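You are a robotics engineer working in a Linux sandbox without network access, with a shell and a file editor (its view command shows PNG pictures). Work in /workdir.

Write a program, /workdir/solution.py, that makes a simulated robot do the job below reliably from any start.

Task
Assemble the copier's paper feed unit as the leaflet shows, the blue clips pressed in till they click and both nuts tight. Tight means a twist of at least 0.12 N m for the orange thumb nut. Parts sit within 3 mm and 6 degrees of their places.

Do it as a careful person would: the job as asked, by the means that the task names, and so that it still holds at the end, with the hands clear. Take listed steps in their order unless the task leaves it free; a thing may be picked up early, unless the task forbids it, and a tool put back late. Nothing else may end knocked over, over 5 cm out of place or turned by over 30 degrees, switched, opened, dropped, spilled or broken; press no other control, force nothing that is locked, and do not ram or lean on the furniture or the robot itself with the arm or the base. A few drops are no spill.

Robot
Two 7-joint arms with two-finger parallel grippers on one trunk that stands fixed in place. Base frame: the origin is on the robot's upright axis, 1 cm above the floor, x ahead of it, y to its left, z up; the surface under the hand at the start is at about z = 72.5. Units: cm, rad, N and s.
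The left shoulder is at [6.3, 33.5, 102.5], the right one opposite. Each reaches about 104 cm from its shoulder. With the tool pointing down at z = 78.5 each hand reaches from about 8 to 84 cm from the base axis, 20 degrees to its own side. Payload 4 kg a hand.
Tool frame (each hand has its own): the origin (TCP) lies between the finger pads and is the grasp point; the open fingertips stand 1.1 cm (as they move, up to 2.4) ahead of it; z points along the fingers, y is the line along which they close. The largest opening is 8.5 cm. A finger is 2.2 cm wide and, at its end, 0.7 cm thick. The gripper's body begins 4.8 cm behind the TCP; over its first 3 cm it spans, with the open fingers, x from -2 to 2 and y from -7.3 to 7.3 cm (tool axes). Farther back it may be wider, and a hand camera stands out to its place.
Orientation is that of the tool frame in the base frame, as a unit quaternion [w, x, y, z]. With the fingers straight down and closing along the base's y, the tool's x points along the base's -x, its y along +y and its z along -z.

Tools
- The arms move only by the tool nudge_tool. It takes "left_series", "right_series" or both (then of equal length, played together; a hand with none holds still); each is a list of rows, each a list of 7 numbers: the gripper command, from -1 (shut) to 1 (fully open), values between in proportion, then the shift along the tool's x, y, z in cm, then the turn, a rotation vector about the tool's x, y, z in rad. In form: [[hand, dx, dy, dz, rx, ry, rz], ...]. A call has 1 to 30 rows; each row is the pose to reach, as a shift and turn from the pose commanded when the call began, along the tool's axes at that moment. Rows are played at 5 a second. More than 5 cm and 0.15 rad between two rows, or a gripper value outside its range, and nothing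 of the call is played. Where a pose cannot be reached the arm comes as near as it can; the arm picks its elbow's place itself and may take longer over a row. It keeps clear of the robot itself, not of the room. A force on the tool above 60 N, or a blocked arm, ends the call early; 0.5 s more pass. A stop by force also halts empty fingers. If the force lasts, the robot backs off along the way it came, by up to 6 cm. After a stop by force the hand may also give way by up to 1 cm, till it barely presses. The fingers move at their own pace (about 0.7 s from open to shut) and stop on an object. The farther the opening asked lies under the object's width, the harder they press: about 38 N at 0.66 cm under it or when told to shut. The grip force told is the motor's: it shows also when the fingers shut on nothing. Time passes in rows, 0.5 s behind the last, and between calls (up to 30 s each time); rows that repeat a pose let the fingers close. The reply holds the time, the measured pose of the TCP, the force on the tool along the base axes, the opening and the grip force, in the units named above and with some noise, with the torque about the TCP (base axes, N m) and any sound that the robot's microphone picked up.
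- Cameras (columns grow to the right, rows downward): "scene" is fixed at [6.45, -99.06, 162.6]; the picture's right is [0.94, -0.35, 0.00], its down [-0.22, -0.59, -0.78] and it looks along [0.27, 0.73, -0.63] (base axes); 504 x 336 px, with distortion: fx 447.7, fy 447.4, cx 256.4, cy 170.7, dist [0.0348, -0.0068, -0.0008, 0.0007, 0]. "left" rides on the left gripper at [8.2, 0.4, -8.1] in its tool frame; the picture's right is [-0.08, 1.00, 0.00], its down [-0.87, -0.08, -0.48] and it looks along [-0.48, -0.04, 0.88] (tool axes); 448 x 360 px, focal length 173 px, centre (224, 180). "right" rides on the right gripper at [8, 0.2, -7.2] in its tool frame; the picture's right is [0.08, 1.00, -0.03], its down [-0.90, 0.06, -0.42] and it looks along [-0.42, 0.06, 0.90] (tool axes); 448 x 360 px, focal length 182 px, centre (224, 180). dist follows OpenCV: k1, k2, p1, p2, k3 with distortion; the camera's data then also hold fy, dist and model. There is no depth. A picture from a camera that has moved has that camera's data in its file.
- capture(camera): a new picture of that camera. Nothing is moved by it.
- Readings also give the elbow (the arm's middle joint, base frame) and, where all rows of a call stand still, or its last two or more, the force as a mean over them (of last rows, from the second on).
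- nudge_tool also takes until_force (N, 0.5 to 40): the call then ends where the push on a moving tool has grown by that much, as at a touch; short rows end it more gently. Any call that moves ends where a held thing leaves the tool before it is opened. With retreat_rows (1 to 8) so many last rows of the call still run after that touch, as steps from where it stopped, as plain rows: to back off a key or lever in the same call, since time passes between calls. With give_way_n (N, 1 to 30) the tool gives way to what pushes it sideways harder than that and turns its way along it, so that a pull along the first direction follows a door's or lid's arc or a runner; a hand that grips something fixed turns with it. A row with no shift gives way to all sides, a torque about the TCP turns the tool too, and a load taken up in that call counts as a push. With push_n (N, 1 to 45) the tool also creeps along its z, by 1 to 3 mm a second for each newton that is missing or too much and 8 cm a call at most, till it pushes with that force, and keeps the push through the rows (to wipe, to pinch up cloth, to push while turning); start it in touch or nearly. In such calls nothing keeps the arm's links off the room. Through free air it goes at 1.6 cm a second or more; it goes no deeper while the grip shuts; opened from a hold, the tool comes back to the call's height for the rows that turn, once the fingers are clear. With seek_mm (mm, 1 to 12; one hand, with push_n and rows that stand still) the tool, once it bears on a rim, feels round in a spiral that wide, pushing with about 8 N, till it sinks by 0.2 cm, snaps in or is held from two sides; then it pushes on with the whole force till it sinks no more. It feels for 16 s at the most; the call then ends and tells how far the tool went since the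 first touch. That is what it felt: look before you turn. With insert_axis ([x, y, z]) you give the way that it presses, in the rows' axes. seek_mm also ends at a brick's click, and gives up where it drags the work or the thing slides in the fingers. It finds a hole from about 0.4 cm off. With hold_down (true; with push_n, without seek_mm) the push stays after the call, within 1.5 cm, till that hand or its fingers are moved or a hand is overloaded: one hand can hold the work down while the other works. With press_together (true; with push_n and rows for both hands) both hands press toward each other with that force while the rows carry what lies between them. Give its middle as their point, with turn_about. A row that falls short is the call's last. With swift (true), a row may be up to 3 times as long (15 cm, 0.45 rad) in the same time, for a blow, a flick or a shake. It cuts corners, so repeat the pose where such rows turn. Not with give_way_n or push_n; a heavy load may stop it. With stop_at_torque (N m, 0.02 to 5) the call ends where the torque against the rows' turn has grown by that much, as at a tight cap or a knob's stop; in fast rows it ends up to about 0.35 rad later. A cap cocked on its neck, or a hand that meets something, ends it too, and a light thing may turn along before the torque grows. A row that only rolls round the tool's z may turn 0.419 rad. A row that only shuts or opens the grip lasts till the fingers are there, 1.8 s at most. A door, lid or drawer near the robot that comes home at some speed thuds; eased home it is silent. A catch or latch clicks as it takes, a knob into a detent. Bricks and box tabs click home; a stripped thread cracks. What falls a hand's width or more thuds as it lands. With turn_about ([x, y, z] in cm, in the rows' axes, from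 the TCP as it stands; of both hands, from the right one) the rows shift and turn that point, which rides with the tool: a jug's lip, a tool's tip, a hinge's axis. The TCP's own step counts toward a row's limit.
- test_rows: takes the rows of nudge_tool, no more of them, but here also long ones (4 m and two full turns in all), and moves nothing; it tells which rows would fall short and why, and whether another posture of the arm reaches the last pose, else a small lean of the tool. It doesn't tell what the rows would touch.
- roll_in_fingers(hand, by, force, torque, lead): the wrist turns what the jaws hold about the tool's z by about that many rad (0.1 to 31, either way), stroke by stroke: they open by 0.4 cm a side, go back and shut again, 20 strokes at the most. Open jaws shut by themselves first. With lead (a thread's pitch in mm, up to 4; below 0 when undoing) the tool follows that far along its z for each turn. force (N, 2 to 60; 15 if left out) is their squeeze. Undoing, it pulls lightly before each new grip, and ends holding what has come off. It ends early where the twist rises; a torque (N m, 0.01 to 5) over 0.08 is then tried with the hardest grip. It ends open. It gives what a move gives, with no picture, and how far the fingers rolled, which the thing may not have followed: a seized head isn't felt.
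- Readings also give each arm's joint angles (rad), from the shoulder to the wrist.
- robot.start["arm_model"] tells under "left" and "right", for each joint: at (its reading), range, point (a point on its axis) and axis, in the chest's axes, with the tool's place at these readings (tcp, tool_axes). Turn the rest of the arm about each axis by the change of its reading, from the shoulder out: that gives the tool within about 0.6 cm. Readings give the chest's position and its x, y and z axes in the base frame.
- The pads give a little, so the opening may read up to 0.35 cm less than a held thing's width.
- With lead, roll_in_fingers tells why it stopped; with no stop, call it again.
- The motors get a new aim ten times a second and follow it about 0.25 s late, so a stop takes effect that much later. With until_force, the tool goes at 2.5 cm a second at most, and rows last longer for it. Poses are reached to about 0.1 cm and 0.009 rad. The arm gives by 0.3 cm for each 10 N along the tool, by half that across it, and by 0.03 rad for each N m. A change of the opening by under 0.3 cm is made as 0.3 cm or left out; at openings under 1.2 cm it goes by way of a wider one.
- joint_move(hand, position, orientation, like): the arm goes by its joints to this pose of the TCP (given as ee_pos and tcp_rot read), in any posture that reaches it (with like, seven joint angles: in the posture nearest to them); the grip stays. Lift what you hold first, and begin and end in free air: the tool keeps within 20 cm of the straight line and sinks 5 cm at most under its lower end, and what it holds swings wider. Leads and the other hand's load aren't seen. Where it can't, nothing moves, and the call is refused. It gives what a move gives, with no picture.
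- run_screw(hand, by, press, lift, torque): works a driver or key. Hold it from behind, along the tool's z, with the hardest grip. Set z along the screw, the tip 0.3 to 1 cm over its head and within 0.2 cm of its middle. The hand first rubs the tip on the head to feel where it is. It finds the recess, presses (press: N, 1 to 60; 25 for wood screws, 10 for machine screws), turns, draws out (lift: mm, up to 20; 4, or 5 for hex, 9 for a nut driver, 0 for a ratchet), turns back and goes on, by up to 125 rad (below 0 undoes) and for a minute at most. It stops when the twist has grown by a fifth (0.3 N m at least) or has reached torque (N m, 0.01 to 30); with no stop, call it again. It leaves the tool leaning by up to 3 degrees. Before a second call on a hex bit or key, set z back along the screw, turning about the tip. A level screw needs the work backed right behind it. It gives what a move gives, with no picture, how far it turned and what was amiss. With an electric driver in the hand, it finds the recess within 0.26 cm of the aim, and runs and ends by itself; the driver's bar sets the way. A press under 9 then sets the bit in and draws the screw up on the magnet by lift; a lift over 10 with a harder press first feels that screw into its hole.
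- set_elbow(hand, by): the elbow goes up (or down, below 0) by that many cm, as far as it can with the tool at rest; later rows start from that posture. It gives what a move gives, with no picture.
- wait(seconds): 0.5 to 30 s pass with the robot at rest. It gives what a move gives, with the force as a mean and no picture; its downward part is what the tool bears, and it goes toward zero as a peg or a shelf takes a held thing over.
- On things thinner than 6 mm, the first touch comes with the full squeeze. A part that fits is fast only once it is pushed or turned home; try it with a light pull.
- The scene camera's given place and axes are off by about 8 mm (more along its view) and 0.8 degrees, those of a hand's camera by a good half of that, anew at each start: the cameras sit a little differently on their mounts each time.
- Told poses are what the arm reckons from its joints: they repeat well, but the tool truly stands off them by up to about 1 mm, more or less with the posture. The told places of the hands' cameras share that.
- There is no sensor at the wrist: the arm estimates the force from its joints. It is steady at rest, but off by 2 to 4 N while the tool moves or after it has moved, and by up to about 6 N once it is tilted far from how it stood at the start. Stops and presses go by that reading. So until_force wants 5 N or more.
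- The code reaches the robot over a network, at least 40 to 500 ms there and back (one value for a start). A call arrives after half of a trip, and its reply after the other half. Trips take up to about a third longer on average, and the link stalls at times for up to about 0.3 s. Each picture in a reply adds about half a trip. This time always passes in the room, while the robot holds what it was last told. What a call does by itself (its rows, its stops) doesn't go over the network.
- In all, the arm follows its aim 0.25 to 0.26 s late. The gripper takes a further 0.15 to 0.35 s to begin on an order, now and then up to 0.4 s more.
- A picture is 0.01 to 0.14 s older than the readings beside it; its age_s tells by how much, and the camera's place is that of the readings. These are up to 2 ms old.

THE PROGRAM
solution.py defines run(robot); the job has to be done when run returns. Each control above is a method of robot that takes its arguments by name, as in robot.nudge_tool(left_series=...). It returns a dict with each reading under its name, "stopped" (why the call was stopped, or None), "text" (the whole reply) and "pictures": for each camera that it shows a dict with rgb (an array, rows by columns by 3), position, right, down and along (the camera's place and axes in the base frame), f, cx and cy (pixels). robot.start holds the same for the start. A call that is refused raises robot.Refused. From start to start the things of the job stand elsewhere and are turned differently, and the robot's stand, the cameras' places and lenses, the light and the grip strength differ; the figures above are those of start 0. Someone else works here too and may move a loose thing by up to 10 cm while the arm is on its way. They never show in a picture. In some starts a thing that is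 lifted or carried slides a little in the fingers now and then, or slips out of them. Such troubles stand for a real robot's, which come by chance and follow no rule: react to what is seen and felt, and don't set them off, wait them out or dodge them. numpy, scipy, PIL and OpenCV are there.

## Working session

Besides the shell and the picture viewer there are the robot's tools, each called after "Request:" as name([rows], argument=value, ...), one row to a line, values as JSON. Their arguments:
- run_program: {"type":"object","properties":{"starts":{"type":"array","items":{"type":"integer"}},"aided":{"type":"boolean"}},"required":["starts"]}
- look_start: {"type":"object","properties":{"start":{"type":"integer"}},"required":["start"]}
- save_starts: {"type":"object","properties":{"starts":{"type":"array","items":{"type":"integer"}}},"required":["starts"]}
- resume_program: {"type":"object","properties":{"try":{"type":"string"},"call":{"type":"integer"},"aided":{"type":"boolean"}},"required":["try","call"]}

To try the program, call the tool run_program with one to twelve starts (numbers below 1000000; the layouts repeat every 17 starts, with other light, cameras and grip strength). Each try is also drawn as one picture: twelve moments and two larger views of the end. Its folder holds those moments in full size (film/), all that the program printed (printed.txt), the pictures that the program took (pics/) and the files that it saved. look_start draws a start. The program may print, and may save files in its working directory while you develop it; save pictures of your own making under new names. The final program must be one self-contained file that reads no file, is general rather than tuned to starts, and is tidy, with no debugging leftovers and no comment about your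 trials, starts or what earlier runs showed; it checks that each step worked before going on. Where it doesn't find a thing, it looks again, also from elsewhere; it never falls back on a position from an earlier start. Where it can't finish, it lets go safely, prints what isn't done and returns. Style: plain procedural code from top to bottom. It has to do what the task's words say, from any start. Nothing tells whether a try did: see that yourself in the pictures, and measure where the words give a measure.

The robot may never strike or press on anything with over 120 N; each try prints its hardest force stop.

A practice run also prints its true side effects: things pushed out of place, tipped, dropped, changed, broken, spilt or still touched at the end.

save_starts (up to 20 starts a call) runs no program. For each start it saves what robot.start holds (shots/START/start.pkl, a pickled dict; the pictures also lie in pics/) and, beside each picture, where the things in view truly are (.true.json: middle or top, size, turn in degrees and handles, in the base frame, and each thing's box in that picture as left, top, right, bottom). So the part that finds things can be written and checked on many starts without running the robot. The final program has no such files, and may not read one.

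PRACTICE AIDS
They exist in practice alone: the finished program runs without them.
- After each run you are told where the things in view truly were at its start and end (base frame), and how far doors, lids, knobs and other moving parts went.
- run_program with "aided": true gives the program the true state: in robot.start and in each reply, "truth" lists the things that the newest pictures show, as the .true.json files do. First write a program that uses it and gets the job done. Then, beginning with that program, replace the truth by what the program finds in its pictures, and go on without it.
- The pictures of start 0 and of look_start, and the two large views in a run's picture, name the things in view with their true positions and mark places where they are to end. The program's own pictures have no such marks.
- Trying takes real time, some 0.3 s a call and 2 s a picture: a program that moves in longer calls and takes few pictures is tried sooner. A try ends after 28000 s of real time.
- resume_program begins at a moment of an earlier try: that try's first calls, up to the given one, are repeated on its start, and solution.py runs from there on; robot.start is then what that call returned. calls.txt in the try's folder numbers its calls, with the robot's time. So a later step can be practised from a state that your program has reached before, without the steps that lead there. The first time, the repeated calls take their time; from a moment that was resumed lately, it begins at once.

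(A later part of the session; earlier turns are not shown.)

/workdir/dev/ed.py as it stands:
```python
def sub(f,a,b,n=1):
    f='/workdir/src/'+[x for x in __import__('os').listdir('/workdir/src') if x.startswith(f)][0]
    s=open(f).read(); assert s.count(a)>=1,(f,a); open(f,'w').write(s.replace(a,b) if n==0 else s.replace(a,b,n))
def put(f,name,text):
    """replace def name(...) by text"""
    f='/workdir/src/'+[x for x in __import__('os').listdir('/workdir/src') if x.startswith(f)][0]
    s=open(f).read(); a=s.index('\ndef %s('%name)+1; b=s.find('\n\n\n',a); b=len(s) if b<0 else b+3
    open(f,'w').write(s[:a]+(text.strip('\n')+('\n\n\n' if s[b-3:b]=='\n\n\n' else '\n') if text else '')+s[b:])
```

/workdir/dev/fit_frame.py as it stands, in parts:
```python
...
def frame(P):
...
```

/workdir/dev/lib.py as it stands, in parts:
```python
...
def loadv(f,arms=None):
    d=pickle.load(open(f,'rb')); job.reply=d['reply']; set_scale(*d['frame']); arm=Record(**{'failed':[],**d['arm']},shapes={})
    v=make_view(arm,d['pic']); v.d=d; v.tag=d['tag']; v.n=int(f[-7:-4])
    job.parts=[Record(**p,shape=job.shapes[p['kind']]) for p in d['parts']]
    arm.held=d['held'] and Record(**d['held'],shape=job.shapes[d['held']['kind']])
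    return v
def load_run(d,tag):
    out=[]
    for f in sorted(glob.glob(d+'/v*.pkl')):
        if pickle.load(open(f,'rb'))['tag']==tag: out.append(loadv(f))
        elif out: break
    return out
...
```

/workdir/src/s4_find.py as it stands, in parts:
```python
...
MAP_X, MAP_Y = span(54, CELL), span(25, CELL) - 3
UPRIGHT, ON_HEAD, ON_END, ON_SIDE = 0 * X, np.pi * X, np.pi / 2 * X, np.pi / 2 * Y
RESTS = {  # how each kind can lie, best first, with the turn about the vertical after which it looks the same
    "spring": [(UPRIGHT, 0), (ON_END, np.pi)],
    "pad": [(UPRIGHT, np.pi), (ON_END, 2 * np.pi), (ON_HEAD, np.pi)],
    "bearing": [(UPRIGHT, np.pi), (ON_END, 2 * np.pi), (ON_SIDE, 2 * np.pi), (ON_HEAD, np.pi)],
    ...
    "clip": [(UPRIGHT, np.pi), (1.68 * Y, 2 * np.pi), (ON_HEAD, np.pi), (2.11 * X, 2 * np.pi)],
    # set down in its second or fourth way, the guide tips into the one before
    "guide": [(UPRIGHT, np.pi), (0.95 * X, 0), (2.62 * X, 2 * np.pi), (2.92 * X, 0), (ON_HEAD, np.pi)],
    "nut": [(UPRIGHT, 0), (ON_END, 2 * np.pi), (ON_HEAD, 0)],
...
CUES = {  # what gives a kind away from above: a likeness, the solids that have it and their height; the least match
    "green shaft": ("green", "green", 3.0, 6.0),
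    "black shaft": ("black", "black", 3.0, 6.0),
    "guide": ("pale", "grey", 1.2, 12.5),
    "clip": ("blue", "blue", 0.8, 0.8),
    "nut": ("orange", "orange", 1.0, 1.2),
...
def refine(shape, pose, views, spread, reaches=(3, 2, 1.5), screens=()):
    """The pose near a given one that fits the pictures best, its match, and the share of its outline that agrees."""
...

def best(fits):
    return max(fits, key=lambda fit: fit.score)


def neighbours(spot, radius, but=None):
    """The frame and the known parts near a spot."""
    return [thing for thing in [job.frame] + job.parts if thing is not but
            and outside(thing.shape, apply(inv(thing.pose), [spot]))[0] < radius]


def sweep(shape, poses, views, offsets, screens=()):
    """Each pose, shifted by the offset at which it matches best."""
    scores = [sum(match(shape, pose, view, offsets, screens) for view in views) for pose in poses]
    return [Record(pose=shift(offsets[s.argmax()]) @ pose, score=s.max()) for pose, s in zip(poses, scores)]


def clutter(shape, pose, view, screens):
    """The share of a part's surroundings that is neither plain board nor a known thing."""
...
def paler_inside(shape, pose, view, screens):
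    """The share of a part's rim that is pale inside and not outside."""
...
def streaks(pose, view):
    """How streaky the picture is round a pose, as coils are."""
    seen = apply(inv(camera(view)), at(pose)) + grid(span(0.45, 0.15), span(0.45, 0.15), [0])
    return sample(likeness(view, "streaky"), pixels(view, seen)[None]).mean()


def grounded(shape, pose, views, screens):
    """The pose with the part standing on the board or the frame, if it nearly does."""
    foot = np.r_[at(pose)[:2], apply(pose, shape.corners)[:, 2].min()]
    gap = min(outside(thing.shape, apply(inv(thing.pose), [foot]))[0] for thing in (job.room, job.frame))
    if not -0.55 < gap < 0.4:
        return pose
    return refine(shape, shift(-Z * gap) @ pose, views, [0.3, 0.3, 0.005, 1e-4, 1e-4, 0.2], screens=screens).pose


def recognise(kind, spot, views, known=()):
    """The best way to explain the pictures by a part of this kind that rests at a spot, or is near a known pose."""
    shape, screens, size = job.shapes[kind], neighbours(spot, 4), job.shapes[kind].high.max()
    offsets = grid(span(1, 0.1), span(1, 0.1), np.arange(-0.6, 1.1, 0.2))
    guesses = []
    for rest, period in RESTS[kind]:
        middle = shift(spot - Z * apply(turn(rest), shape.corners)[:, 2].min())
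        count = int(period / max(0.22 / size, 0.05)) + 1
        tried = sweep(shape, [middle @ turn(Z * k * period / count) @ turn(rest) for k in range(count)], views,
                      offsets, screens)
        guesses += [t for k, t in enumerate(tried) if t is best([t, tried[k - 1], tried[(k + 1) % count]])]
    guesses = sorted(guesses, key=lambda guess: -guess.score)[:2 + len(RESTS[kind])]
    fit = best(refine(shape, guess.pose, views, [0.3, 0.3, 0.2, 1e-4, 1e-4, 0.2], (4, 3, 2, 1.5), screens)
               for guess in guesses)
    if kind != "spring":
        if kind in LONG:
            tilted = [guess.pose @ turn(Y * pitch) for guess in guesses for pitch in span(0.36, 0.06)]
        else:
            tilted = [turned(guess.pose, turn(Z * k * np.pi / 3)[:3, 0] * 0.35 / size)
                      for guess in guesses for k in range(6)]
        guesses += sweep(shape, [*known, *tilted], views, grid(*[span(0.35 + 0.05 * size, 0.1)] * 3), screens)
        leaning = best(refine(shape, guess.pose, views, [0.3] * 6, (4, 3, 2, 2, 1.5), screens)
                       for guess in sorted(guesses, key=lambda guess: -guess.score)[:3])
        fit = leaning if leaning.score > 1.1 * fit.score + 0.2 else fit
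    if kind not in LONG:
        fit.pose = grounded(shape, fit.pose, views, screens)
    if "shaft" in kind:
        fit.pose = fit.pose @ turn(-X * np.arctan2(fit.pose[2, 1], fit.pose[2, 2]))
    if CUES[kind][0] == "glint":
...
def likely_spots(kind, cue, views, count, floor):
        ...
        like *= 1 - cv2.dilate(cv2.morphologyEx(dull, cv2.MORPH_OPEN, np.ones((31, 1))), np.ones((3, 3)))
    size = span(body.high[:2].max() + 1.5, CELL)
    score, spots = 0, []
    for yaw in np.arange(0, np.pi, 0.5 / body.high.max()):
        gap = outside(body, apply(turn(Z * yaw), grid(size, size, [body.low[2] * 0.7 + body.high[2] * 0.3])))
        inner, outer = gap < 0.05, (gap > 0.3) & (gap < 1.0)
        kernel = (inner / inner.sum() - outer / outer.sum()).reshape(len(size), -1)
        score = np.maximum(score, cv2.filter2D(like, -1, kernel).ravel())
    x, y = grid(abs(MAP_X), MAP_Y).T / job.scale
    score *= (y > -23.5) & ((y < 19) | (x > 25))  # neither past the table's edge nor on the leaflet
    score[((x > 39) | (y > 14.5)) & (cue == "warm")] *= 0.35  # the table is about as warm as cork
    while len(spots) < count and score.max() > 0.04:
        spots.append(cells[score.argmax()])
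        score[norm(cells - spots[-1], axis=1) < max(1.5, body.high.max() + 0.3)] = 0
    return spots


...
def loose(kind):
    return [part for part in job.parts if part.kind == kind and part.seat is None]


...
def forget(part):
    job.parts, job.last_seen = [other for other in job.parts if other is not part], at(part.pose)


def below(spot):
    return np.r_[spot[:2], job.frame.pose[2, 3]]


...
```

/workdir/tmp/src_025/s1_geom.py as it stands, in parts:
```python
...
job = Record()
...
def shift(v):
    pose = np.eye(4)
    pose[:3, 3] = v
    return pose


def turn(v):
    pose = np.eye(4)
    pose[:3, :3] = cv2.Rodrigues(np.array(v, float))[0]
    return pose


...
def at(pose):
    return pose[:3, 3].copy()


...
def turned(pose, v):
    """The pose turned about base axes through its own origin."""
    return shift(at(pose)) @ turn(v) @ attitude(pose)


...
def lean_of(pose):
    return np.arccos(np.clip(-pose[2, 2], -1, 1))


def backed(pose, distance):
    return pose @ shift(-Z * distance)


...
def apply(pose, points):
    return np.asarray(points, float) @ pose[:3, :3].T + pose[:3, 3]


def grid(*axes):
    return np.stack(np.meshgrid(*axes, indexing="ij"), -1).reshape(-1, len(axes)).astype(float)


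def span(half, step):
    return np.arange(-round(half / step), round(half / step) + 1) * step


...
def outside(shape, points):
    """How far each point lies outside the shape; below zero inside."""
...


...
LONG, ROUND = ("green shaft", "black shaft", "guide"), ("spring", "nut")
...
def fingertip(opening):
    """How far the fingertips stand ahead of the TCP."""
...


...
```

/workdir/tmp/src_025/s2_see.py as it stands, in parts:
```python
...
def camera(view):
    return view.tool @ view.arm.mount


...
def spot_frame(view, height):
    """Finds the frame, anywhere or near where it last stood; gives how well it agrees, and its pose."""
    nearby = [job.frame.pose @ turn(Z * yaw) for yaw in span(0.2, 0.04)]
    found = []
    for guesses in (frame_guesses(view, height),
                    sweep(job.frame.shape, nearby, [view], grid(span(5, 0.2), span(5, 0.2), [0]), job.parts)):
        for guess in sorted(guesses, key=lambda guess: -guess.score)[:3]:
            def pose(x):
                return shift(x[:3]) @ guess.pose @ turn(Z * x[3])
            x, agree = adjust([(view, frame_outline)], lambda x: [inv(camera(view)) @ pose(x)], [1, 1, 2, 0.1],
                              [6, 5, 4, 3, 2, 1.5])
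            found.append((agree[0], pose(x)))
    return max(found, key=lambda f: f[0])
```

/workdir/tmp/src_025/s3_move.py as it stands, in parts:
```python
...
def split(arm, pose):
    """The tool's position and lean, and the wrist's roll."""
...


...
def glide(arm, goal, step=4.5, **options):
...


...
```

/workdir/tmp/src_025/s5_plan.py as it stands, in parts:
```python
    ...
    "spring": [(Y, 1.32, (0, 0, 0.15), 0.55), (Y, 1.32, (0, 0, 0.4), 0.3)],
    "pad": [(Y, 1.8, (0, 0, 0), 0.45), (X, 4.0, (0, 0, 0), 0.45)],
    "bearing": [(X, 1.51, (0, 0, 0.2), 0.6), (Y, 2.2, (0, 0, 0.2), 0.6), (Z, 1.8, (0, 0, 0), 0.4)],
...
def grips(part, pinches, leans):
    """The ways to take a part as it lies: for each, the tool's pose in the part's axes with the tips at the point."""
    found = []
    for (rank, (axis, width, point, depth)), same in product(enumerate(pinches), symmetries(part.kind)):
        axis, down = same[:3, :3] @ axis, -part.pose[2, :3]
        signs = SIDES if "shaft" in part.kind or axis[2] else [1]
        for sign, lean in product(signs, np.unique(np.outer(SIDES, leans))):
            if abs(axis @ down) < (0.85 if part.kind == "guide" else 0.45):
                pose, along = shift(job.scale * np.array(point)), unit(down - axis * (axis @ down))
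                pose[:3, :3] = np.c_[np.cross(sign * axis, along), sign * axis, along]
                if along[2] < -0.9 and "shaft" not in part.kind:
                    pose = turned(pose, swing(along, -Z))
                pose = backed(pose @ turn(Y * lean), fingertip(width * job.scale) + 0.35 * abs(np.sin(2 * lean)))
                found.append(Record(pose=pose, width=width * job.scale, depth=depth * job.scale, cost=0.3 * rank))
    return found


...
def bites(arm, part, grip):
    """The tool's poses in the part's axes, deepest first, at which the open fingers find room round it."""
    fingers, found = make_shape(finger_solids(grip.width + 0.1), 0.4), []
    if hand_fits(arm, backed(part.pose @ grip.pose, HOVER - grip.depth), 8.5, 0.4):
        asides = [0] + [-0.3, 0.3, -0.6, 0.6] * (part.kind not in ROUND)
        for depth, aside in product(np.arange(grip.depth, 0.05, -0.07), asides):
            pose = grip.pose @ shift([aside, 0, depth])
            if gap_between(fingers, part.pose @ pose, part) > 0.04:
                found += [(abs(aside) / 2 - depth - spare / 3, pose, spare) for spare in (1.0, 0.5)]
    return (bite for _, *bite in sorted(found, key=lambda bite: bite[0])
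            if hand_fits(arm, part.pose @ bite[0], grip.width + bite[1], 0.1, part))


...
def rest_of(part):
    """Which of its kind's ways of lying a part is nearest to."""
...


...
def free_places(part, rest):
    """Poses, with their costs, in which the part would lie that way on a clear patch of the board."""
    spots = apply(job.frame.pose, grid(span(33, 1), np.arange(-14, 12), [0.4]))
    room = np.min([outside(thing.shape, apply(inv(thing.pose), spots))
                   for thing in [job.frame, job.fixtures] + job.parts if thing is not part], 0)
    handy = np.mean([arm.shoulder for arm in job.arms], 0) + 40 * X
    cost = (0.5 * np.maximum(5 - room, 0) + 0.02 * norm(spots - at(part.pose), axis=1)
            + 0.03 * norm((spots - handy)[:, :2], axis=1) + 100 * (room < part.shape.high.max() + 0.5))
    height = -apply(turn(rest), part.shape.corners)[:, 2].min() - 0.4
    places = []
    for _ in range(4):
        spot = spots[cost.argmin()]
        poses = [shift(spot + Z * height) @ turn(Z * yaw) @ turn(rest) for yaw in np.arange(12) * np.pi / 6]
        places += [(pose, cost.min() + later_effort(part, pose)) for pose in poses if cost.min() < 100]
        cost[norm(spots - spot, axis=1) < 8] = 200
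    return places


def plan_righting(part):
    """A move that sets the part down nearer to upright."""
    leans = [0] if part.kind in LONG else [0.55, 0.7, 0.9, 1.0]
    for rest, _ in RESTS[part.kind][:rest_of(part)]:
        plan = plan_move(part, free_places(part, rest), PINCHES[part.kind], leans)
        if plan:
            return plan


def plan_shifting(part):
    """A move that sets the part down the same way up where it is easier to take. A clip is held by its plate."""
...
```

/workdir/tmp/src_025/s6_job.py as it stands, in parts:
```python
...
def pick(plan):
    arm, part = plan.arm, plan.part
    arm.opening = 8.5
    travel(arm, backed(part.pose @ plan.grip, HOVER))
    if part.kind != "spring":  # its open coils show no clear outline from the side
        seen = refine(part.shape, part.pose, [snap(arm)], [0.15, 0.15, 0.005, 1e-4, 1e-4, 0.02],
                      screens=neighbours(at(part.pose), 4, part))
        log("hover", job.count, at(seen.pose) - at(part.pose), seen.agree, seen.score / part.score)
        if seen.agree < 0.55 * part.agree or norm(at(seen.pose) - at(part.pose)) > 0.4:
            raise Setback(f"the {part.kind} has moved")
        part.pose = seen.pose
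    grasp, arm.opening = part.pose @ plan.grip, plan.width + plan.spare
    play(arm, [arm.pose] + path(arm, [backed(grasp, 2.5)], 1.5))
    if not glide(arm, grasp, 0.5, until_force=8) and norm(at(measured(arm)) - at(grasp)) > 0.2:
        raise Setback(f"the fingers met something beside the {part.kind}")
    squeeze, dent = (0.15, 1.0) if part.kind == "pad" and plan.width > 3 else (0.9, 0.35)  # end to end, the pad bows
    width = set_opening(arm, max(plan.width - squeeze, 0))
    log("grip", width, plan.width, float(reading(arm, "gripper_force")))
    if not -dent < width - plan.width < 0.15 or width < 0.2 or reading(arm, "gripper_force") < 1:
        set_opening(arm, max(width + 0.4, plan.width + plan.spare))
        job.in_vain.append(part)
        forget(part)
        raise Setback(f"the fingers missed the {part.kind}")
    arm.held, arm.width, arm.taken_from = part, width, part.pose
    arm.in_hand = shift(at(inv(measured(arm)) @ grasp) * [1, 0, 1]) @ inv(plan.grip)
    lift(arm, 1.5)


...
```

Request:
run_program(starts=[103,106,112,114,116,118], aided=true)

```text
start 103: the program ran to its end; ended at 1390 s after 898 calls; force stops 1, the hardest at 60 N; side effects: none; picture: runs/025_start103/film.png
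truly, at the start (base frame, cm): pad spring middle [36.5, -17.2, 74.8], turned 130.0 degrees; cork separation pad middle [35.3, -12.2, 75.2], turned -88.0 degrees; white bearing middle [32.6, -19.0, 75.1], turned -55.0 degrees; white bearing middle [56.7, 1.0, 75.1], turned -129.0 degrees; white bearing middle [28.9, -4.4, 75.1], turned 69.0 degrees; white bearing middle [57.2, -13.5, 75.1], turned -85.0 degrees; green pick roller shaft middle [53.8, 17.4, 76.9], turned 92.0 degrees; black transport roller shaft middle [55.6, -33.8, 76.9], turned -88.0 degrees; paper guide middle [47.9, 14.2, 75.6], turned 83.0 degrees; blue bearing clip middle [26.6, -17.5, 74.3], turned -9.0 degrees; blue bearing clip middle [33.5, -38.7, 74.9], turned -52.0 degrees; blue bearing clip middle [30.7, -28.9, 74.9], turned 19.0 degrees; orange thumb nut middle [27.1, -11.9, 74.3], turned -64.0 degrees; orange thumb nut middle [50.7, -36.7, 74.9], turned -13.0 degrees; feed unit leaflet middle [73.3, -5.3, 86.9], turned -89.0 degrees; feed unit frame middle [45.6, -8.1, 77.4], turned -88.0 degrees
truly, at the end (base frame, cm): pad spring middle [31.0, 10.3, 74.8], turned 88.0 degrees; cork separation pad middle [35.3, -12.3, 75.2], turned -88.0 degrees; white bearing middle [32.6, -19.0, 75.1], turned -55.0 degrees; white bearing middle [56.7, 1.0, 75.1], turned -129.0 degrees; white bearing middle [28.9, -4.4, 75.1], turned 69.0 degrees; white bearing middle [57.2, -13.5, 75.1], turned -85.0 degrees; green pick roller shaft middle [53.8, 17.4, 76.9], turned 92.0 degrees; black transport roller shaft middle [55.6, -33.8, 76.9], turned -88.0 degrees; paper guide middle [47.9, 14.2, 75.6], turned 83.0 degrees; blue bearing clip middle [26.6, -17.5, 74.3], turned -9.0 degrees; blue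 bearing clip middle [27.1, 21.2, 74.9], turned 53.0 degrees; blue bearing clip middle [33.5, -38.7, 74.9], turned -52.0 degrees; blue bearing clip middle [30.7, -28.9, 74.9], turned 19.0 degrees; orange thumb nut middle [27.1, -11.9, 74.3], turned -64.0 degrees; orange thumb nut middle [50.7, -36.7, 74.9], turned -13.0 degrees
Not fitted: 1 x spring, 1 x pad, 4 x bearing, 1 x green shaft, 1 x black shaft, 4 x clip, 1 x guide, 2 x nut (the spring is not where it was).

start 106: the program ran to its end; ended at 1072 s after 830 calls; force stops 0; side effects: none; picture: runs/025_start106/film.png
truly, at the start (base frame, cm): pad spring middle [43.9, -1.6, 75.2], turned 122.0 degrees; cork separation pad middle [40.9, -7.2, 75.7], turned -85.0 degrees; white bearing middle [34.5, 0.1, 75.5], turned 95.0 degrees; white bearing middle [32.8, 26.7, 75.5], turned 139.0 degrees; white bearing middle [35.4, -3.9, 75.5], turned 146.0 degrees; white bearing middle [35.3, -10.4, 75.5], turned -15.0 degrees; green pick roller shaft middle [57.8, 22.8, 77.3], turned 95.0 degrees; black transport roller shaft middle [61.9, -27.5, 77.3], turned -85.0 degrees; paper guide middle [50.9, 20.5, 76.0], turned -85.0 degrees; blue bearing clip middle [64.8, -10.8, 75.3], turned 121.0 degrees; blue bearing clip middle [41.8, 10.9, 75.3], turned 12.0 degrees; blue bearing clip middle [57.8, 3.1, 75.3], turned 159.0 degrees; blue bearing clip middle [62.3, 2.6, 75.3], turned -157.0 degrees; orange thumb nut middle [49.5, -22.9, 75.3], turned -50.0 degrees; orange thumb nut middle [59.6, -14.8, 75.3], turned 81.0 degrees; feed unit frame middle [50.9, -2.6, 77.8], turned -85.0 degrees
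truly, at the end (base frame, cm): cork separation pad middle [35.4, 16.1, 74.9], turned -30.0 degrees; white bearing middle [34.5, 0.1, 75.5], turned 95.0 degrees; white bearing middle [32.8, 26.7, 75.5], turned 139.0 degrees; white bearing middle [35.4, -3.9, 75.5], turned 146.0 degrees; white bearing middle [35.3, -10.4, 75.5], turned -15.0 degrees; green pick roller shaft middle [57.8, 22.8, 77.3], turned 95.0 degrees; black transport roller shaft middle [61.9, -27.5, 77.3], turned -85.0 degrees; paper guide middle [50.9, 20.5, 76.0], turned -85.0 degrees; blue bearing clip middle [64.8, -10.8, 75.3], turned 121.0 degrees; blue bearing clip middle [41.8, 10.9, 75.3], turned 12.0 degrees; blue bearing clip middle [57.8, 3.1, 75.3], turned 159.0 degrees; blue bearing clip middle [62.3, 2.6, 75.3], turned -157.0 degrees; orange thumb nut middle [49.5, -22.9, 75.3], turned -50.0 degrees
Not fitted: 1 x pad, 4 x bearing, 1 x green shaft, 1 x black shaft, 4 x clip, 1 x guide, 2 x nut (the pad is not where it was).

start 112: the program ran to its end; ended at 1897 s after 990 calls; force stops 0; side effects: none; picture: runs/025_start112/film.png
truly, at the start (base frame, cm): pad spring middle [50.1, 8.5, 75.1], turned 94.0 degrees; cork separation pad middle [49.2, -4.2, 75.6], turned -84.0 degrees; white bearing middle [41.7, 20.9, 75.4], turned -127.0 degrees; white bearing middle [41.2, 13.3, 75.4], turned 167.0 degrees; white bearing middle [72.9, -11.6, 75.4], turned 109.0 degrees; white bearing middle [46.5, -19.5, 75.4], turned 129.0 degrees; green pick roller shaft middle [65.9, 26.9, 77.2], turned -84.0 degrees; black transport roller shaft middle [71.0, -24.5, 77.2], turned -84.0 degrees; paper guide middle [58.0, 23.0, 76.0], turned 112.0 degrees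; blue bearing clip middle [44.8, 1.6, 75.2], turned 48.0 degrees; blue bearing clip middle [42.8, 9.6, 75.2], turned 135.0 degrees; blue bearing clip middle [73.7, -0.8, 75.2], turned 75.0 degrees; blue bearing clip middle [43.4, -27.8, 74.7], turned -177.0 degrees; orange thumb nut middle [67.8, -11.3, 75.2], turned 34.0 degrees; orange thumb nut middle [68.9, 6.6, 75.2], turned -93.0 degrees; feed unit frame middle [59.3, 0.7, 77.7], turned -84.0 degrees
truly, at the end (base frame, cm): white bearing middle [56.2, 9.5, 77.7], turned 96.0 degrees; green pick roller shaft middle [57.1, 0.1, 78.2], turned -84.0 degrees; black transport roller shaft middle [61.7, 0.5, 78.2], turned -85.0 degrees; paper guide middle [59.4, 0.7, 80.3], turned 96.0 degrees; blue bearing clip middle [56.2, 9.6, 79.6], turned -84.0 degrees; blue bearing clip middle [58.0, -8.7, 79.6], turned -84.0 degrees; blue bearing clip middle [60.8, 10.0, 79.6], turned -84.0 degrees; blue bearing clip middle [62.6, -8.2, 79.6], turned 95.0 degrees; orange thumb nut middle [60.0, -5.8, 80.8], turned -14.0 degrees; orange thumb nut middle [58.8, 7.2, 80.8], turned -37.0 degrees
The feed unit is assembled.

start 114: the program ran to its end; ended at 1687 s after 821 calls; force stops 0; side effects: none; picture: runs/025_start114/film.png
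truly, at the start (base frame, cm): pad spring middle [42.0, -0.9, 74.8], turned 180.0 degrees; cork separation pad middle [43.2, -4.9, 75.2], turned -93.0 degrees; white bearing middle [38.0, 12.8, 75.1], turned 171.0 degrees; white bearing middle [44.0, 12.2, 75.1], turned 172.0 degrees; white bearing middle [35.7, -31.1, 75.1], turned -15.0 degrees; white bearing middle [63.9, -4.1, 75.1], turned 105.0 degrees; green pick roller shaft middle [64.1, 23.4, 76.9], turned -93.0 degrees; black transport roller shaft middle [61.8, -28.2, 76.9], turned -93.0 degrees; paper guide middle [56.9, 21.9, 75.6], turned -93.0 degrees; blue bearing clip middle [40.0, 16.7, 74.9], turned -7.0 degrees; blue bearing clip middle [42.0, 26.4, 74.9], turned -172.0 degrees; blue bearing clip middle [34.3, -14.7, 74.3], turned -2.0 degrees; blue bearing clip middle [38.2, -20.8, 74.9], turned 127.0 degrees; orange thumb nut middle [39.7, -12.4, 74.9], turned -141.0 degrees; orange thumb nut middle [66.3, -9.1, 74.9], turned 155.0 degrees; feed unit frame middle [53.9, -1.6, 77.4], turned -93.0 degrees
truly, at the end (base frame, cm): green pick roller shaft middle [51.8, -2.0, 77.8], turned -93.0 degrees; black transport roller shaft middle [56.3, -2.2, 77.8], turned -92.0 degrees; paper guide middle [54.1, -1.7, 80.0], turned -93.0 degrees; blue bearing clip middle [56.7, 7.4, 79.2], turned 87.0 degrees; blue bearing clip middle [52.1, 7.6, 79.2], turned 87.0 degrees; blue bearing clip middle [51.3, -10.7, 79.2], turned 87.0 degrees; blue bearing clip middle [55.9, -10.9, 79.2], turned 87.0 degrees; orange thumb nut middle [53.7, -8.2, 80.5], turned 75.0 degrees; orange thumb nut middle [54.3, 4.9, 80.5], turned 17.0 degrees
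The feed unit is assembled.

start 116: the program ran to its end; ended at 1763 s after 986 calls; force stops 0; side effects: none; picture: runs/025_start116/film.png
truly, at the start (base frame, cm): pad spring middle [36.7, 17.6, 75.2], turned 119.0 degrees; cork separation pad middle [36.0, 3.6, 75.7], turned -87.0 degrees; white bearing middle [56.6, 16.2, 75.5], turned 89.0 degrees; white bearing middle [59.5, 18.6, 75.5], turned 84.0 degrees; white bearing middle [30.9, -6.1, 75.5], turned -64.0 degrees; white bearing middle [31.3, 5.2, 75.5], turned 60.0 degrees; green pick roller shaft middle [54.6, 34.5, 77.3], turned -87.0 degrees; black transport roller shaft middle [57.2, -18.2, 77.3], turned -87.0 degrees; paper guide middle [47.3, 32.3, 76.1], turned -87.0 degrees; blue bearing clip middle [27.8, 32.2, 75.3], turned 84.0 degrees; blue bearing clip middle [27.1, 16.0, 75.0], turned 161.0 degrees; blue bearing clip middle [55.8, 4.6, 75.3], turned 34.0 degrees; blue bearing clip middle [30.9, -2.5, 75.3], turned 130.0 degrees; orange thumb nut middle [30.4, -13.3, 75.3], turned -67.0 degrees; orange thumb nut middle [45.4, -9.5, 75.3], turned -32.0 degrees; feed unit frame middle [46.6, 8.1, 77.9], turned -87.0 degrees
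truly, at the end (base frame, cm): cork separation pad middle [44.3, 7.9, 76.6], turned -87.0 degrees; white bearing middle [48.6, 17.6, 77.8], turned 93.0 degrees; white bearing middle [44.8, -1.4, 77.8], turned -87.0 degrees; white bearing middle [43.9, 17.4, 77.8], turned 93.0 degrees; green pick roller shaft middle [44.4, 7.6, 78.3], turned -87.0 degrees; black transport roller shaft middle [49.0, 7.8, 78.3], turned -87.0 degrees; paper guide middle [46.7, 8.0, 80.5], turned -87.0 degrees; blue bearing clip middle [43.8, 17.3, 79.7], turned 93.0 degrees; blue bearing clip middle [49.5, -1.2, 79.7], turned -87.0 degrees; blue bearing clip middle [44.8, -1.4, 79.7], turned 92.0 degrees; blue bearing clip middle [48.5, 17.5, 79.7], turned -87.0 degrees; orange thumb nut middle [46.3, 14.8, 81.0], turned -114.0 degrees; orange thumb nut middle [47.0, 1.4, 81.0], turned 106.0 degrees
The feed unit is assembled.

start 118: the program ran to its end; ended at 1202 s after 868 calls; force stops 0; side effects: none; picture: runs/025_start118/film.png
truly, at the start (base frame, cm): pad spring middle [32.8, 5.9, 73.8], turned -116.0 degrees; cork separation pad middle [33.2, -4.9, 74.3], turned -94.0 degrees; white bearing middle [33.4, 27.1, 74.1], turned 71.0 degrees; white bearing middle [37.0, 15.8, 74.1], turned -125.0 degrees; white bearing middle [26.9, -0.6, 74.1], turned 58.0 degrees; white bearing middle [34.6, -14.3, 74.1], turned -164.0 degrees; green pick roller shaft middle [55.2, 23.3, 75.9], turned -94.0 degrees; black transport roller shaft middle [51.5, -29.0, 75.9], turned -94.0 degrees; paper guide middle [48.8, 21.6, 74.7], turned -103.0 degrees; blue bearing clip middle [59.4, 21.1, 73.9], turned -152.0 degrees; blue bearing clip middle [27.8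, 6.7, 73.9], turned -108.0 degrees; blue bearing clip middle [55.0, 2.8, 73.9], turned -107.0 degrees; blue bearing clip middle [27.1, -22.0, 73.9], turned 152.0 degrees; orange thumb nut middle [40.4, -21.0, 73.9], turned -140.0 degrees; orange thumb nut middle [25.5, -29.3, 73.9], turned 90.0 degrees; feed unit leaflet middle [71.1, -3.7, 85.9], turned -94.0 degrees
truly, at the end (base frame, cm): pad spring middle [41.9, -1.6, 74.4], turned -56.0 degrees; cork separation pad middle [54.7, -7.6, 73.5], turned -90.0 degrees; white bearing middle [33.4, 27.1, 74.1], turned 71.0 degrees; white bearing middle [37.0, 15.8, 74.1], turned -125.0 degrees; white bearing middle [26.9, -0.6, 74.1], turned 58.0 degrees; white bearing middle [34.6, -14.3, 74.1], turned -164.0 degrees; green pick roller shaft middle [55.2, 23.3, 75.9], turned -94.0 degrees; black transport roller shaft middle [51.5, -29.0, 75.9], turned -94.0 degrees; paper guide middle [48.8, 21.6, 74.7], turned -103.0 degrees; blue bearing clip middle [59.4, 21.1, 73.9], turned -152.0 degrees; blue bearing clip middle [27.8, 6.7, 73.9], turned -108.0 degrees; blue bearing clip middle [55.0, 2.8, 73.9], turned -107.0 degrees; blue bearing clip middle [27.1, -22.0, 73.9], turned 152.0 degrees; orange thumb nut middle [40.4, -21.0, 73.9], turned -140.0 degrees; orange thumb nut middle [25.5, -29.3, 73.9], turned 90.0 degrees
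Not fitted: 1 x pad, 4 x bearing, 1 x green shaft, 1 x black shaft, 4 x clip, 1 x guide, 2 x nut (the pad is not where it was).
```

```bash
cd /workdir; cd runs; for s in 103 106 118; do echo == $s; awk '$1>=125' 025_start$s/log.txt | grep -E "inspect|plan|grip|INJ|SETB|stock (spring.* [01]$)" | grep -v -E "not where|slipped" | ( [ $s = 103 ] && cat || grep -v spring ) | sed -E 's/ c[0-9]+ / /; s/\] \[.*//; s/ +/ /g' | cut -c1-100 | head -24; done; grep -i "60 N\|stopped.: .[^t]" 025_start103/moves.txt | cut -c1-260 | head -3
```

```text
== 103
149 inspect spring 37 ([8.81, -9.37, 0.59], 0, 0, 4.4, 0.69, 'T[-0.0, 0.0, 0.1] t0')
149 plan fit right [0. 0. 2.067
160 grip 1.22 1.26 60.1
161 INJECT spring 11 21
183 stock spring [2.5, 2.1, 1.4, 0.6] 0
195 inspect spring 43 ([-32.16, -16.91, 0.63], 1, 90, 4.3, 0.64, 'T[11.1, -34.3, 0.0] t90')
211 inspect clip 45 ([-30.35, -18.47, 0.48], 1, 84, 8.3, 0.71, 'T[0.0, 0.1, 0.1] t85')
211 stock spring [] 1
211 plan move clip left 1.84 [ 0.6 -0. 2.365
224 grip 1.84 1.84 59.8
226 INJECT clip 1 8
241 stock spring [5.7, 4.1, -0.1, -0.6] 0
254 inspect spring 52 ([8.15, -19.71, 1.23], 1, 90, 0.6, 0.47, 'T[12.7, 6.1, -0.6] t90')
312 stock spring [1.9, 1.1, -2.9, -4.0] 0
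348 inspect spring 72 ([2.76, -7.32, 0.63], 1, 90, 1.2, 0.46, 'T[0.4, 0.3, 0.0] t90')
362 plan move spring left 1.26 [0.371 0. 2.446
374 grip 1.19 1.26 71.2
392 inspect spring 75 ([-17.24, -11.71, 0.63], 1, 90, 3.4, 0.63, 'T[0.0, 0.1, 0.0] t90')
392 plan move spring left 1.26 [-0.293 0. 2.964
403 grip 0.32 1.26 0.1
404 SETBACK the fingers missed the spring
417 stock spring [2.1, -1.3, -1.4, -1.8] 0
422 inspect spring 81 ([-14.37, -14.0, 0.63], 1, 90, 2.3, 0.57, 'T[0.0, -0.0, 0.0] t90')
426 plan move spring right 1.26 [-0.326 0. 2.815
== 106
130 grip 1.24 1.24 40.6
150 inspect pad 42 ([3.69, -10.37, 0.87], 0, 0, 14.8, 0.69, 'T[0.0, -0.0, 0.2] t0')
150 plan fit right [-0. 0. 2.019
159 grip 1.68 1.7 39.1
161 INJECT pad 0 4
190 inspect pad 49 ([3.35, -7.31, 0.28], 2, 180, 7.6, 0.87, 'T[-0.1, -0.0, 0.0] t180')
190 plan move pad right 3.77 [-0. -0. 2.083
199 grip 3.76 3.77 16.4
201 SETBACK the pad is stuck
214 inspect pad 53 ([3.33, -7.3, 0.28], 2, 180, 7.5, 0.87, 'T[-0.1, -0.0, 0.0] t180')
214 plan move pad right 3.77 [0. 0. 2.083
222 grip 3.76 3.77 17.3
224 SETBACK the pad is stuck
238 inspect pad 57 ([3.37, -7.38, 0.28], 2, 180, 7.5, 0.86, 'T[-0.0, 0.0, 0.0] t180')
238 plan move pad right 3.77 [-0. -0. 2.083
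248 grip 3.76 3.77 13.9
249 SETBACK the pad is stuck
330 inspect pad 78 ([3.34, -7.41, 0.28], 2, 180, 7.2, 0.84, 'T[-0.0, -0.0, 0.0] t180')
335 plan move pad left 3.77 [-0. 0. 2.083
345 grip 3.76 3.77 16.7
423 inspect pad 99 ([3.32, -7.34, 0.28], 2, 180, 7.4, 0.87, 'T[-0.1, -0.0, 0.0] t180')
423 plan move pad right 3.77 [-0. 0. 2.083
430 grip 3.76 3.77 16.1
511 inspect pad 120 ([3.41, -7.36, 0.28], 2, 180, 7.5, 0.88, 'T[-0.1, -0.0, 0.0] t180')
== 118
132 plan fit left [-0. 0. 2.057
141 grip 1.27 1.3 47.5
173 plan fit left [ 0. -0. 2.057
185 grip 1.27 1.3 39.0
205 inspect pad 48 ([3.9, -10.69, 1.17], 0, 0, 13.6, 0.64, 'T[0.1, -0.0, 0.0] t0')
205 plan fit right [ 0. -0. 2.
216 grip 1.77 1.77 40.5
217 INJECT pad 0 4
242 inspect pad 55 ([3.58, -8.01, 0.3], 2, 180, 7.0, 0.89, 'T[0.1, 0.1, 0.1] t180')
242 plan move pad right 3.92 [-0. 0. 2.047
251 grip 3.84 3.92 0.1
252 SETBACK the fingers missed the pad
280 inspect pad 62 ([-4.29, -8.97, 0.3], 2, 180, 8.1, 0.88, 'T[0.1, 0.1, 0.1] t180')
280 plan move pad left 3.92 [ 0. -0. 2.047
290 grip 3.91 3.92 16.5
291 SETBACK the pad is stuck
307 inspect pad 66 ([-4.33, -8.86, 0.3], 2, 180, 7.8, 0.78, 'T[0.1, 0.0, 0.1] t180')
307 plan move pad left 3.92 [0. 0. 2.047
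315 grip 3.91 3.92 2.9
328 inspect pad 70 ([-10.89, -9.84, 0.3], 2, 180, 8.4, 0.89, 'T[0.2, 0.0, 0.1] t180')
328 plan move pad left 1.77 [0. 0. 2.28
339 grip 1.77 1.77 50.6
360 inspect pad 74 ([0.99, 11.09, 0.29], 2, 180, 6.8, 0.8, 'T[0.0, -0.0, 0.1] t180')
360 plan move pad right 1.77 [-0. 0. 2.28
318 481.5 r nudge 18  [-16.04 -14.09   6.06] F [1.1, 0.1, -0.3] w 0.36 0.0 q [0.6, 1.1, -0.9, 1.3, 0.7, 1.4, 0.0] E 122 {'stopped': 'stopped in row 5 (right hand): the held thing left the tool; the commanded pose is now the measured one'}
388 594.0 l nudge 2  [-14.7  -12.57   2.74] F [2.4, -0.3, 0.8] w 0.4 0.2 q [-0.2, 1.0, -0.6, 2.1, -0.4, 0.4, -0.9] E 127 {'stopped': 'stopped in row 2 (left hand): the held thing left the tool; the commanded pose is now the measured one'}
622 962.9 l nudge 2  [-19.91 -12.02   2.85] F [0.9, 0.7, 1.0] w 0.32 0.0 q [-0.3, 0.8, -0.6, 2.2, -0.3, 0.3, -1.1] E 131 {'stopped': 'stopped in row 2 (left hand): the force on the tool passed its limit at 60 N (the readings are from after the stop); the comma
```

```bash
cd /workdir/runs; awk '$1>=420' 025_start103/log.txt | grep -E "inspect|plan|grip|INJ|SETB" | sed -E 's/ c[0-9]+ / /; s/ +/ /g; s/\] \[[^]]*\]$//' | cut -c1-100 | head -34; grep -E "^(62[0-3]) " 025_start103/moves.txt | sed -E 's/ q \[[^]]*\]//' | cut -c1-120; c=$(grep -m1 "is stuck" 025_start106/log.txt | cut -d' ' -f2 | tr -d c); grep -B2 -A1 -E "^$c " 025_start106/moves.txt | sed -E 's/ q \[[^]]*\]//' | cut -c1-190
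```

```text
422 inspect spring 81 ([-14.37, -14.0, 0.63], 1, 90, 2.3, 0.57, 'T[0.0, -0.0, 0.0] t90')
426 plan move spring right 1.26 [-0.326 0. 2.815] [-0.531 0.143 0. 0.267
437 grip 0.36 1.26 0.0
439 SETBACK the fingers missed the spring
462 inspect spring 87 ([-14.21, -14.87, 0.63], 1, 90, 3.0, 0.65, 'T[0.0, -0.0, 0.0] t90')
466 plan move spring right 1.26 [-0.326 -0. 2.815] [-0.525 0.164 0. 0.222
478 grip 1.12 1.26 49.0
482 SETBACK the spring slipped
583 inspect spring 107 ([-12.87, -13.61, 0.63], 1, 90, 3.3, 0.67, 'T[0.0, 0.1, 0.0] t90')
583 plan move spring left 1.26 [-0.293 -0. 2.964] [-0.616 0.333 0. -1.36 
594 grip 0.4 1.26 0.2
596 SETBACK the fingers missed the spring
687 inspect spring 127 ([-12.33, -13.76, 0.63], 1, 90, 3.3, 0.61, 'T[0.0, 0.0, 0.0] t90')
687 plan move spring left 1.26 [-0.143 0. 1.924] [-0. -0. 0. -2.165
697 grip 1.15 1.26 70.2
712 inspect spring 130 ([-18.94, -12.06, 0.63], 1, 90, 3.3, 0.64, 'T[0.0, 0.1, 0.0] t90')
712 plan move spring left 1.26 [-0.293 -0. 2.964] [-0.606 0.35 0. -1.21 
723 grip 0.29 1.26 0.0
724 SETBACK the fingers missed the spring
745 inspect spring 136 ([-18.9, -12.3, 0.59], 0, 0, 2.1, 0.51, 'T[0.1, 0.0, 0.1] t90')
745 plan fit left [0. 0. 2.067] [ 0. -0. 0. 1.337
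756 grip 1.15 1.26 71.7
809 SETBACK the spring did not go in
829 inspect spring 143 ([-18.66, -12.82, -0.47], 0, 0, 2.9, 0.46, 'T[0.5, 0.2, 1.1] t90')
829 SETBACK no hand can take the spring
847 inspect spring 145 ([-18.77, -12.38, 0.63], 1, 90, 2.9, 0.56, 'T[0.1, 0.0, 0.0] t90')
847 plan move spring left 1.26 [-0.293 -0. 2.964] [-0.621 0.323 0. -1.242
858 grip 0.4 1.26 0.1
860 SETBACK the fingers missed the spring
952 inspect spring 165 ([-18.33, -12.72, 0.63], 1, 90, 2.9, 0.62, 'T[0.1, 0.1, 0.0] t90')
952 plan move spring left 1.26 [-0.326 -0. 2.815] [-0.504 0.22 0. -1.416
963 grip 0.32 1.26 0.0
964 SETBACK the fingers missed the spring
1056 inspect spring 185 ([-16.88, -13.44, 0.63], 1, 90, 3.8, 0.69, 'T[0.1, 0.1, 0.0] t90')
620 959.2 l nudge 3  [-21.11 -11.43   4.98] F [0.4, -0.1, 0.5] w 2.27 0.0 E 133 
621 961.0 l nudge 5 {'until_force': 8} [-19.9  -12.02   2.85] F [0.8, 1.7, -0.2] w 2.27 0.0 E 131 
622 962.9 l nudge 2  [-19.91 -12.02   2.85] F [0.9, 0.7, 1.0] w 0.32 0.0 E 131 {'stopped': 'stopped in row 2 (left hand)
623 964.5 l nudge 2  [-19.91 -12.03   2.86] F [1.1, 0.7, 0.9] w 2.3 0.1 E 131 {'stops so far': '1, the hardest at 60 N'}
165 197.5 r nudge 5 {'until_force': 8} [ 3.41 -7.32  2.34] F [0.4, -0.6, 2.2] w 4.84 0.1 E 134 
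166 199.0 r nudge 2  [ 3.41 -7.33  2.45] F [0.2, -0.2, 4.7] w 3.76 16.4 E 134 
167 200.6 r nudge 4 {'until_force': 9} [ 3.34 -7.31  3.88] F [1.7, -1.5, -1.2] w 3.6 0.0 E 134 {'stopped': 'stopped in row 4 (right hand): the held thing left the tool; the commanded pose is
168 203.3 r nudge 7 {'until_force': 9} [ 3.42 -7.26  6.88] F [0.7, -0.5, -2.0] w 3.6 0.0 E 136 
```

```bash
cd /workdir/dev; cat > e_.py <<'EOF'
from ed import *
sub('s4','''RESTS = {  # how each kind can lie, best first, with the turn about the vertical after which it looks the same
    "spring": [(UPRIGHT, 0), (ON_END, np.pi)],
    "pad": [(UPRIGHT, np.pi), (ON_END, 2 * np.pi), (ON_HEAD, np.pi)],''','''TIPS = None  # set down this way, a part tips into a better one
RESTS = {  # how each kind can lie, best first, with the turn about the vertical after which it looks the same
    "spring": [(UPRIGHT, 0), (0.5 * X, TIPS), (ON_END, np.pi)],
    "pad": [(UPRIGHT, np.pi), (0.95 * X, TIPS), (1.22 * Y, TIPS), (ON_END, 2 * np.pi), (ON_HEAD, np.pi)],''')
sub('s4','''    # set down in its second or fourth way, the guide tips into the one before
    "guide": [(UPRIGHT, np.pi), (0.95 * X, 0), (2.62 * X, 2 * np.pi), (2.92 * X, 0), (ON_HEAD, np.pi)],''','''    "guide": [(UPRIGHT, np.pi), (0.95 * X, TIPS), (2.62 * X, 2 * np.pi), (2.92 * X, TIPS), (ON_HEAD, np.pi)],''')
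put('s4','grounded','''
def floor_gap(shape, pose):
    """How far a part hovers over the table, the board or the frame."""
    foot = np.r_[at(pose)[:2], apply(pose, shape.corners)[:, 2].min()]
    return min(outside(thing.shape, apply(inv(thing.pose), [foot]))[0] for thing in (job.room, job.frame))


def resting_guesses(kind, spot, views, screens):
    """The few best rough poses of a part that rests level at about a spot."""
    shape, offsets = job.shapes[kind], grid(span(1, 0.1), span(1, 0.1), np.arange(-0.6, 1.1, 0.2))
    guesses = []
    for rest, period in RESTS[kind]:
        middle = shift(spot - Z * apply(turn(rest), shape.corners)[:, 2].min())
        count = 0 if period is TIPS else int(period / max(0.22 / shape.high.max(), 0.05)) + 1
        tried = sweep(shape, [middle @ turn(Z * k * period / count) @ turn(rest) for k in range(count)], views,
                      offsets, screens)
        guesses += [t for k, t in enumerate(tried) if t is best([t, tried[k - 1], tried[(k + 1) % count]])]
    return leading(guesses, 2 + len(RESTS[kind]))


def leaning_guesses(kind, guesses, known, views, screens):
    """The few best rough poses of a part that may lean on something."""
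    size = job.shapes[kind].high.max()
    if kind in LONG:
        tilted = [guess.pose @ turn(Y * pitch) for guess in guesses for pitch in span(0.36, 0.06)]
    else:
        tilted = [turned(guess.pose, turn(Z * k * np.pi / 3)[:3, 0] * 0.35 / size)
                  for guess in guesses for k in range(6)]
    offsets = grid(*[span(0.35 + 0.05 * size, 0.1)] * 3)
    return leading(guesses + sweep(job.shapes[kind], [*known, *tilted], views, offsets, screens), 3)


def credit(kind, fit, views, screens):
    """A fit's score, corrected by what tells this kind from the things that look like it."""
    shape, score = job.shapes[kind], fit.score
    if CUES[kind][0] == "glint":
        score -= 10 * min(clutter(shape, fit.pose, view, screens) for view in views)
    if kind == "spring":
        score += 5 * (np.mean([streaks(fit.pose, view) for view in views]) - 0.38)
    if kind == "guide":
        score *= 0.25 + np.mean([paler_inside(shape, fit.pose, view, screens) for view in views])
    return score * min(26 / min(norm(at(camera(view)) - at(fit.pose)) for view in views), 1) ** 3
''')
put('s4','recognise','''
def recognise(kind, spot, views, known=()):
    """The best way to explain the pictures by a part of this kind that rests at a spot, or is near a known pose."""
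    shape, screens = job.shapes[kind], neighbours(spot, 4)
    guesses = resting_guesses(kind, spot, views, screens)
    fit = max((refine(shape, guess.pose, views, [0.3, 0.3, 0.2, 1e-4, 1e-4, 0.2], (4, 3, 2, 1.5), screens)
               for guess in guesses),
              key=lambda fit: fit.score + 4 * min(floor_gap(shape, fit.pose) + 0.4, 0) * (kind not in LONG))
    if kind != "spring":
        leaning = best(refine(shape, guess.pose, views, [0.3] * 6, (4, 3, 2, 2, 1.5), screens)
                       for guess in leaning_guesses(kind, guesses, known, views, screens))
        fit = leaning if leaning.score > 1.1 * fit.score + 0.2 else fit
    gap = floor_gap(shape, fit.pose)
    if kind not in LONG and -0.55 < gap < 0.4:
        fit.pose = refine(shape, shift(-Z * gap) @ fit.pose, views, [0.3, 0.3, 0.005, 1e-4, 1e-4, 0.2],
                          screens=screens).pose
    if "shaft" in kind:
        fit.pose = fit.pose @ turn(-X * np.arctan2(fit.pose[2, 1], fit.pose[2, 2]))
    return Record(kind=kind, shape=shape, pose=fit.pose, score=credit(kind, fit, views, screens), agree=fit.agree,
                  seat=None, slack=0.15)
''')
put('s4','best','''
def best(fits):
    return max(fits, key=lambda fit: fit.score)


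def leading(fits, count):
    return sorted(fits, key=lambda fit: -fit.score)[:count]
''')
sub('s2','for guess in sorted(guesses, key=lambda guess: -guess.score)[:3]:','for guess in leading(guesses, 3):')
sub('s4','''    x, y = grid(abs(MAP_X), MAP_Y).T / job.scale
    score *= (y > -23.5) & ((y < 19) | (x > 25))  # neither past the table's edge nor on the leaflet
    score[((x > 39) | (y > 14.5)) & (cue == "warm")] *= 0.35  # the table is about as warm as cork
''','''    x, y = grid(MAP_X, MAP_Y).T / job.scale
    score *= (y > -23.5) & ((y < 19) | (abs(x) > 25))  # neither past the table's edge nor on the leaflet
    if cue == "warm":
        score[(abs(x) > 39) | (y > 14.5)] *= 0.35  # the table is about as warm as cork
    if kind == "spring" and job.setbacks < 4:
        score[(abs(x + 33.8) < 5.5) & (abs(y + 17.3) < 1.6)] = 0  # the lettering on the board looks like coils
''')
sub('s5','''"pad": [(Y, 1.8, (0, 0, 0), 0.45), (X, 4.0, (0, 0, 0), 0.45)],''','''"pad": [(Y, 1.8, (0, 0, 0), 0.45), (Z, 0.6, (0, 0, 0), 0.3), (X, 4.0, (0, 0, 0), 0.45)],''')
sub('s5','''                pose = backed(pose @ turn(Y * lean), fingertip(width * job.scale) + 0.35 * abs(np.sin(2 * lean)))
''','''                short = 0.35 * abs(np.sin(2 * lean)) * (part.kind != "spring")  # a finger's corner holds a flat face
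                pose = backed(pose @ turn(Y * lean), fingertip(width * job.scale) + short)
''')
sub('s5','''[-0.3, 0.3, -0.6, 0.6] * (part.kind not in ROUND)''','''[-0.3, 0.3, -0.6, 0.6] * (part.kind != "nut")''')
sub('s5','''    height = -apply(turn(rest), part.shape.corners)[:, 2].min() - 0.4
''','''    height = -apply(turn(rest), part.shape.corners)[:, 2].min() - (0.1 if part.kind == "spring" else 0.4)
''')
sub('s5','[0.55, 0.7, 0.9, 1.0]','[0.25, 0.4] if part.kind == "spring" else [0.55, 0.7, 0.9, 1.0]')
sub('s6','''    squeeze, dent = (0.15, 1.0) if part.kind == "pad" and plan.width > 3 else (0.9, 0.35)  # end to end, the pad bows
''','''    squeeze, dent = 0.9, 0.35
    if part.kind == "pad" and plan.width > 3:  # end to end it bows, so the grip is light and must not drag on the board
        squeeze, dent = 0.2, 1.0
        glide(arm, backed(grasp, -0.6), 0.15, until_force=6)
        glide(arm, backed(arm.pose, 0.32))
''')
EOF
python e_.py; cat > t_one.py <<'EOF'
from lib import *
import lib; lib.make_room=lambda a:0; lib.log=lambda *a:0
class R:
    Refused=KeyError
    def test_rows(s,**k): return dict(text='')
kind=sys.argv[1]
for a in sys.argv[2:]:
    d,ns=a.split(':'); r,s=d.split('_'); d='/workdir/runs/%03d_start%s'%(int(r),s)
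    S=load_run(d,'survey'); arms=[S[-1].arm,S[0].arm]; del S
    for n in ns.split(','):
        V=[loadv(d+'/v%03d.pkl'%(int(n)-k)) for k in (1,0)]
        mid=np.mean([apply(camera(v),[0,-3,15]) for v in V],0)
        p=min(loose(kind),key=lambda p:norm(at(p.pose)-mid)); forget(p)
        p=recognise(kind,below(at(p.pose)),V,[p.pose]); job.parts.append(p)
        job.robot=R(); job.setbacks=0; job.arms=arms
        for a in job.arms: a.pose=a.home; job.reply[a.name+'_joint angles']=[0]*7
        t=time.time(); plan=plan_righting(p); how='right'
        if not plan: plan=plan_shifting(p); how='shift'
        print(n,rest_of(p),'%.1f'%p.score,apply(inv(job.frame.pose),at(p.pose)).round(1),how,plan and (plan.arm.name,round(plan.width,2),at(inv(plan.grip)).round(2),'lean %.2f %.2f'%(lean_of(p.pose@plan.grip),lean_of(plan.target@plan.grip)),'tilt %.2f'%np.arccos(plan.target[2,2])),'%.0fs'%(time.time()-t))
EOF
python t_one.py spring 25_103:72,75,81,130,136,143 & python t_one.py pad 25_118:55,62,70,74 25_106:49 21_13:42 > /tmp/o2; wait; cat /tmp/o2
```

```text
72 2 1.2 [ 2.8 -7.3  0.6] shift None 3s
75 2 3.4 [-17.2 -11.7   0.6] right ('left', np.float64(1.26), array([ 0.13, -0.  ,  2.4 ]), 'lean 0.40 0.67', 'tilt 0.50') 1s
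81 2 2.3 [-14.4 -14.    0.6] right ('left', np.float64(1.26), array([0.14, 0.  , 2.24]), 'lean 0.25 0.82', 'tilt 0.50') 1s
130 2 3.3 [-18.9 -12.1   0.6] right ('left', np.float64(1.26), array([0.13, 0.  , 2.4 ]), 'lean 0.40 0.67', 'tilt 0.50') 1s
136 0 2.1 [-18.9 -12.3   0.6] shift ('left', np.float64(1.26), array([0.  , 0.  , 2.07]), 'lean 0.00 0.00', 'tilt 0.00') 10s
143 2 1.0 [-18.8 -12.4   1.4] right ('left', np.float64(1.26), array([ 0.13, -0.  ,  1.98]), 'lean 0.40 0.67', 'tilt 0.50') 1s
55 4 7.0 [ 3.6 -8.   0.3] shift ('right', np.float64(3.92), array([-0.  ,  0.  ,  2.05]), 'lean 0.00 0.00', 'tilt 3.14') 1s
62 4 8.1 [-4.3 -9.   0.3] shift ('left', np.float64(3.92), array([ 0.  , -0.  ,  2.05]), 'lean 0.00 0.00', 'tilt 3.14') 1s
70 4 8.4 [-10.9  -9.8   0.3] shift ('left', np.float64(1.77), array([0.  , 0.  , 2.28]), 'lean 0.00 0.00', 'tilt 3.14') 1s
74 4 6.8 [ 1.  11.1  0.3] shift ('right', np.float64(1.77), array([-0.  ,  0.  ,  2.28]), 'lean 0.00 0.00', 'tilt 3.14') 1s
49 4 7.6 [ 3.4 -7.3  0.3] shift ('right', np.float64(3.77), array([-0.  , -0.  ,  2.08]), 'lean 0.00 0.00', 'tilt 3.14') 1s
42 1 15.6 [ 3.6 -9.   0.7] shift ('right', np.float64(3.69), array([-0.  ,  0.  ,  1.96]), 'lean 0.01 0.42', 'tilt 0.95') 2s
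```

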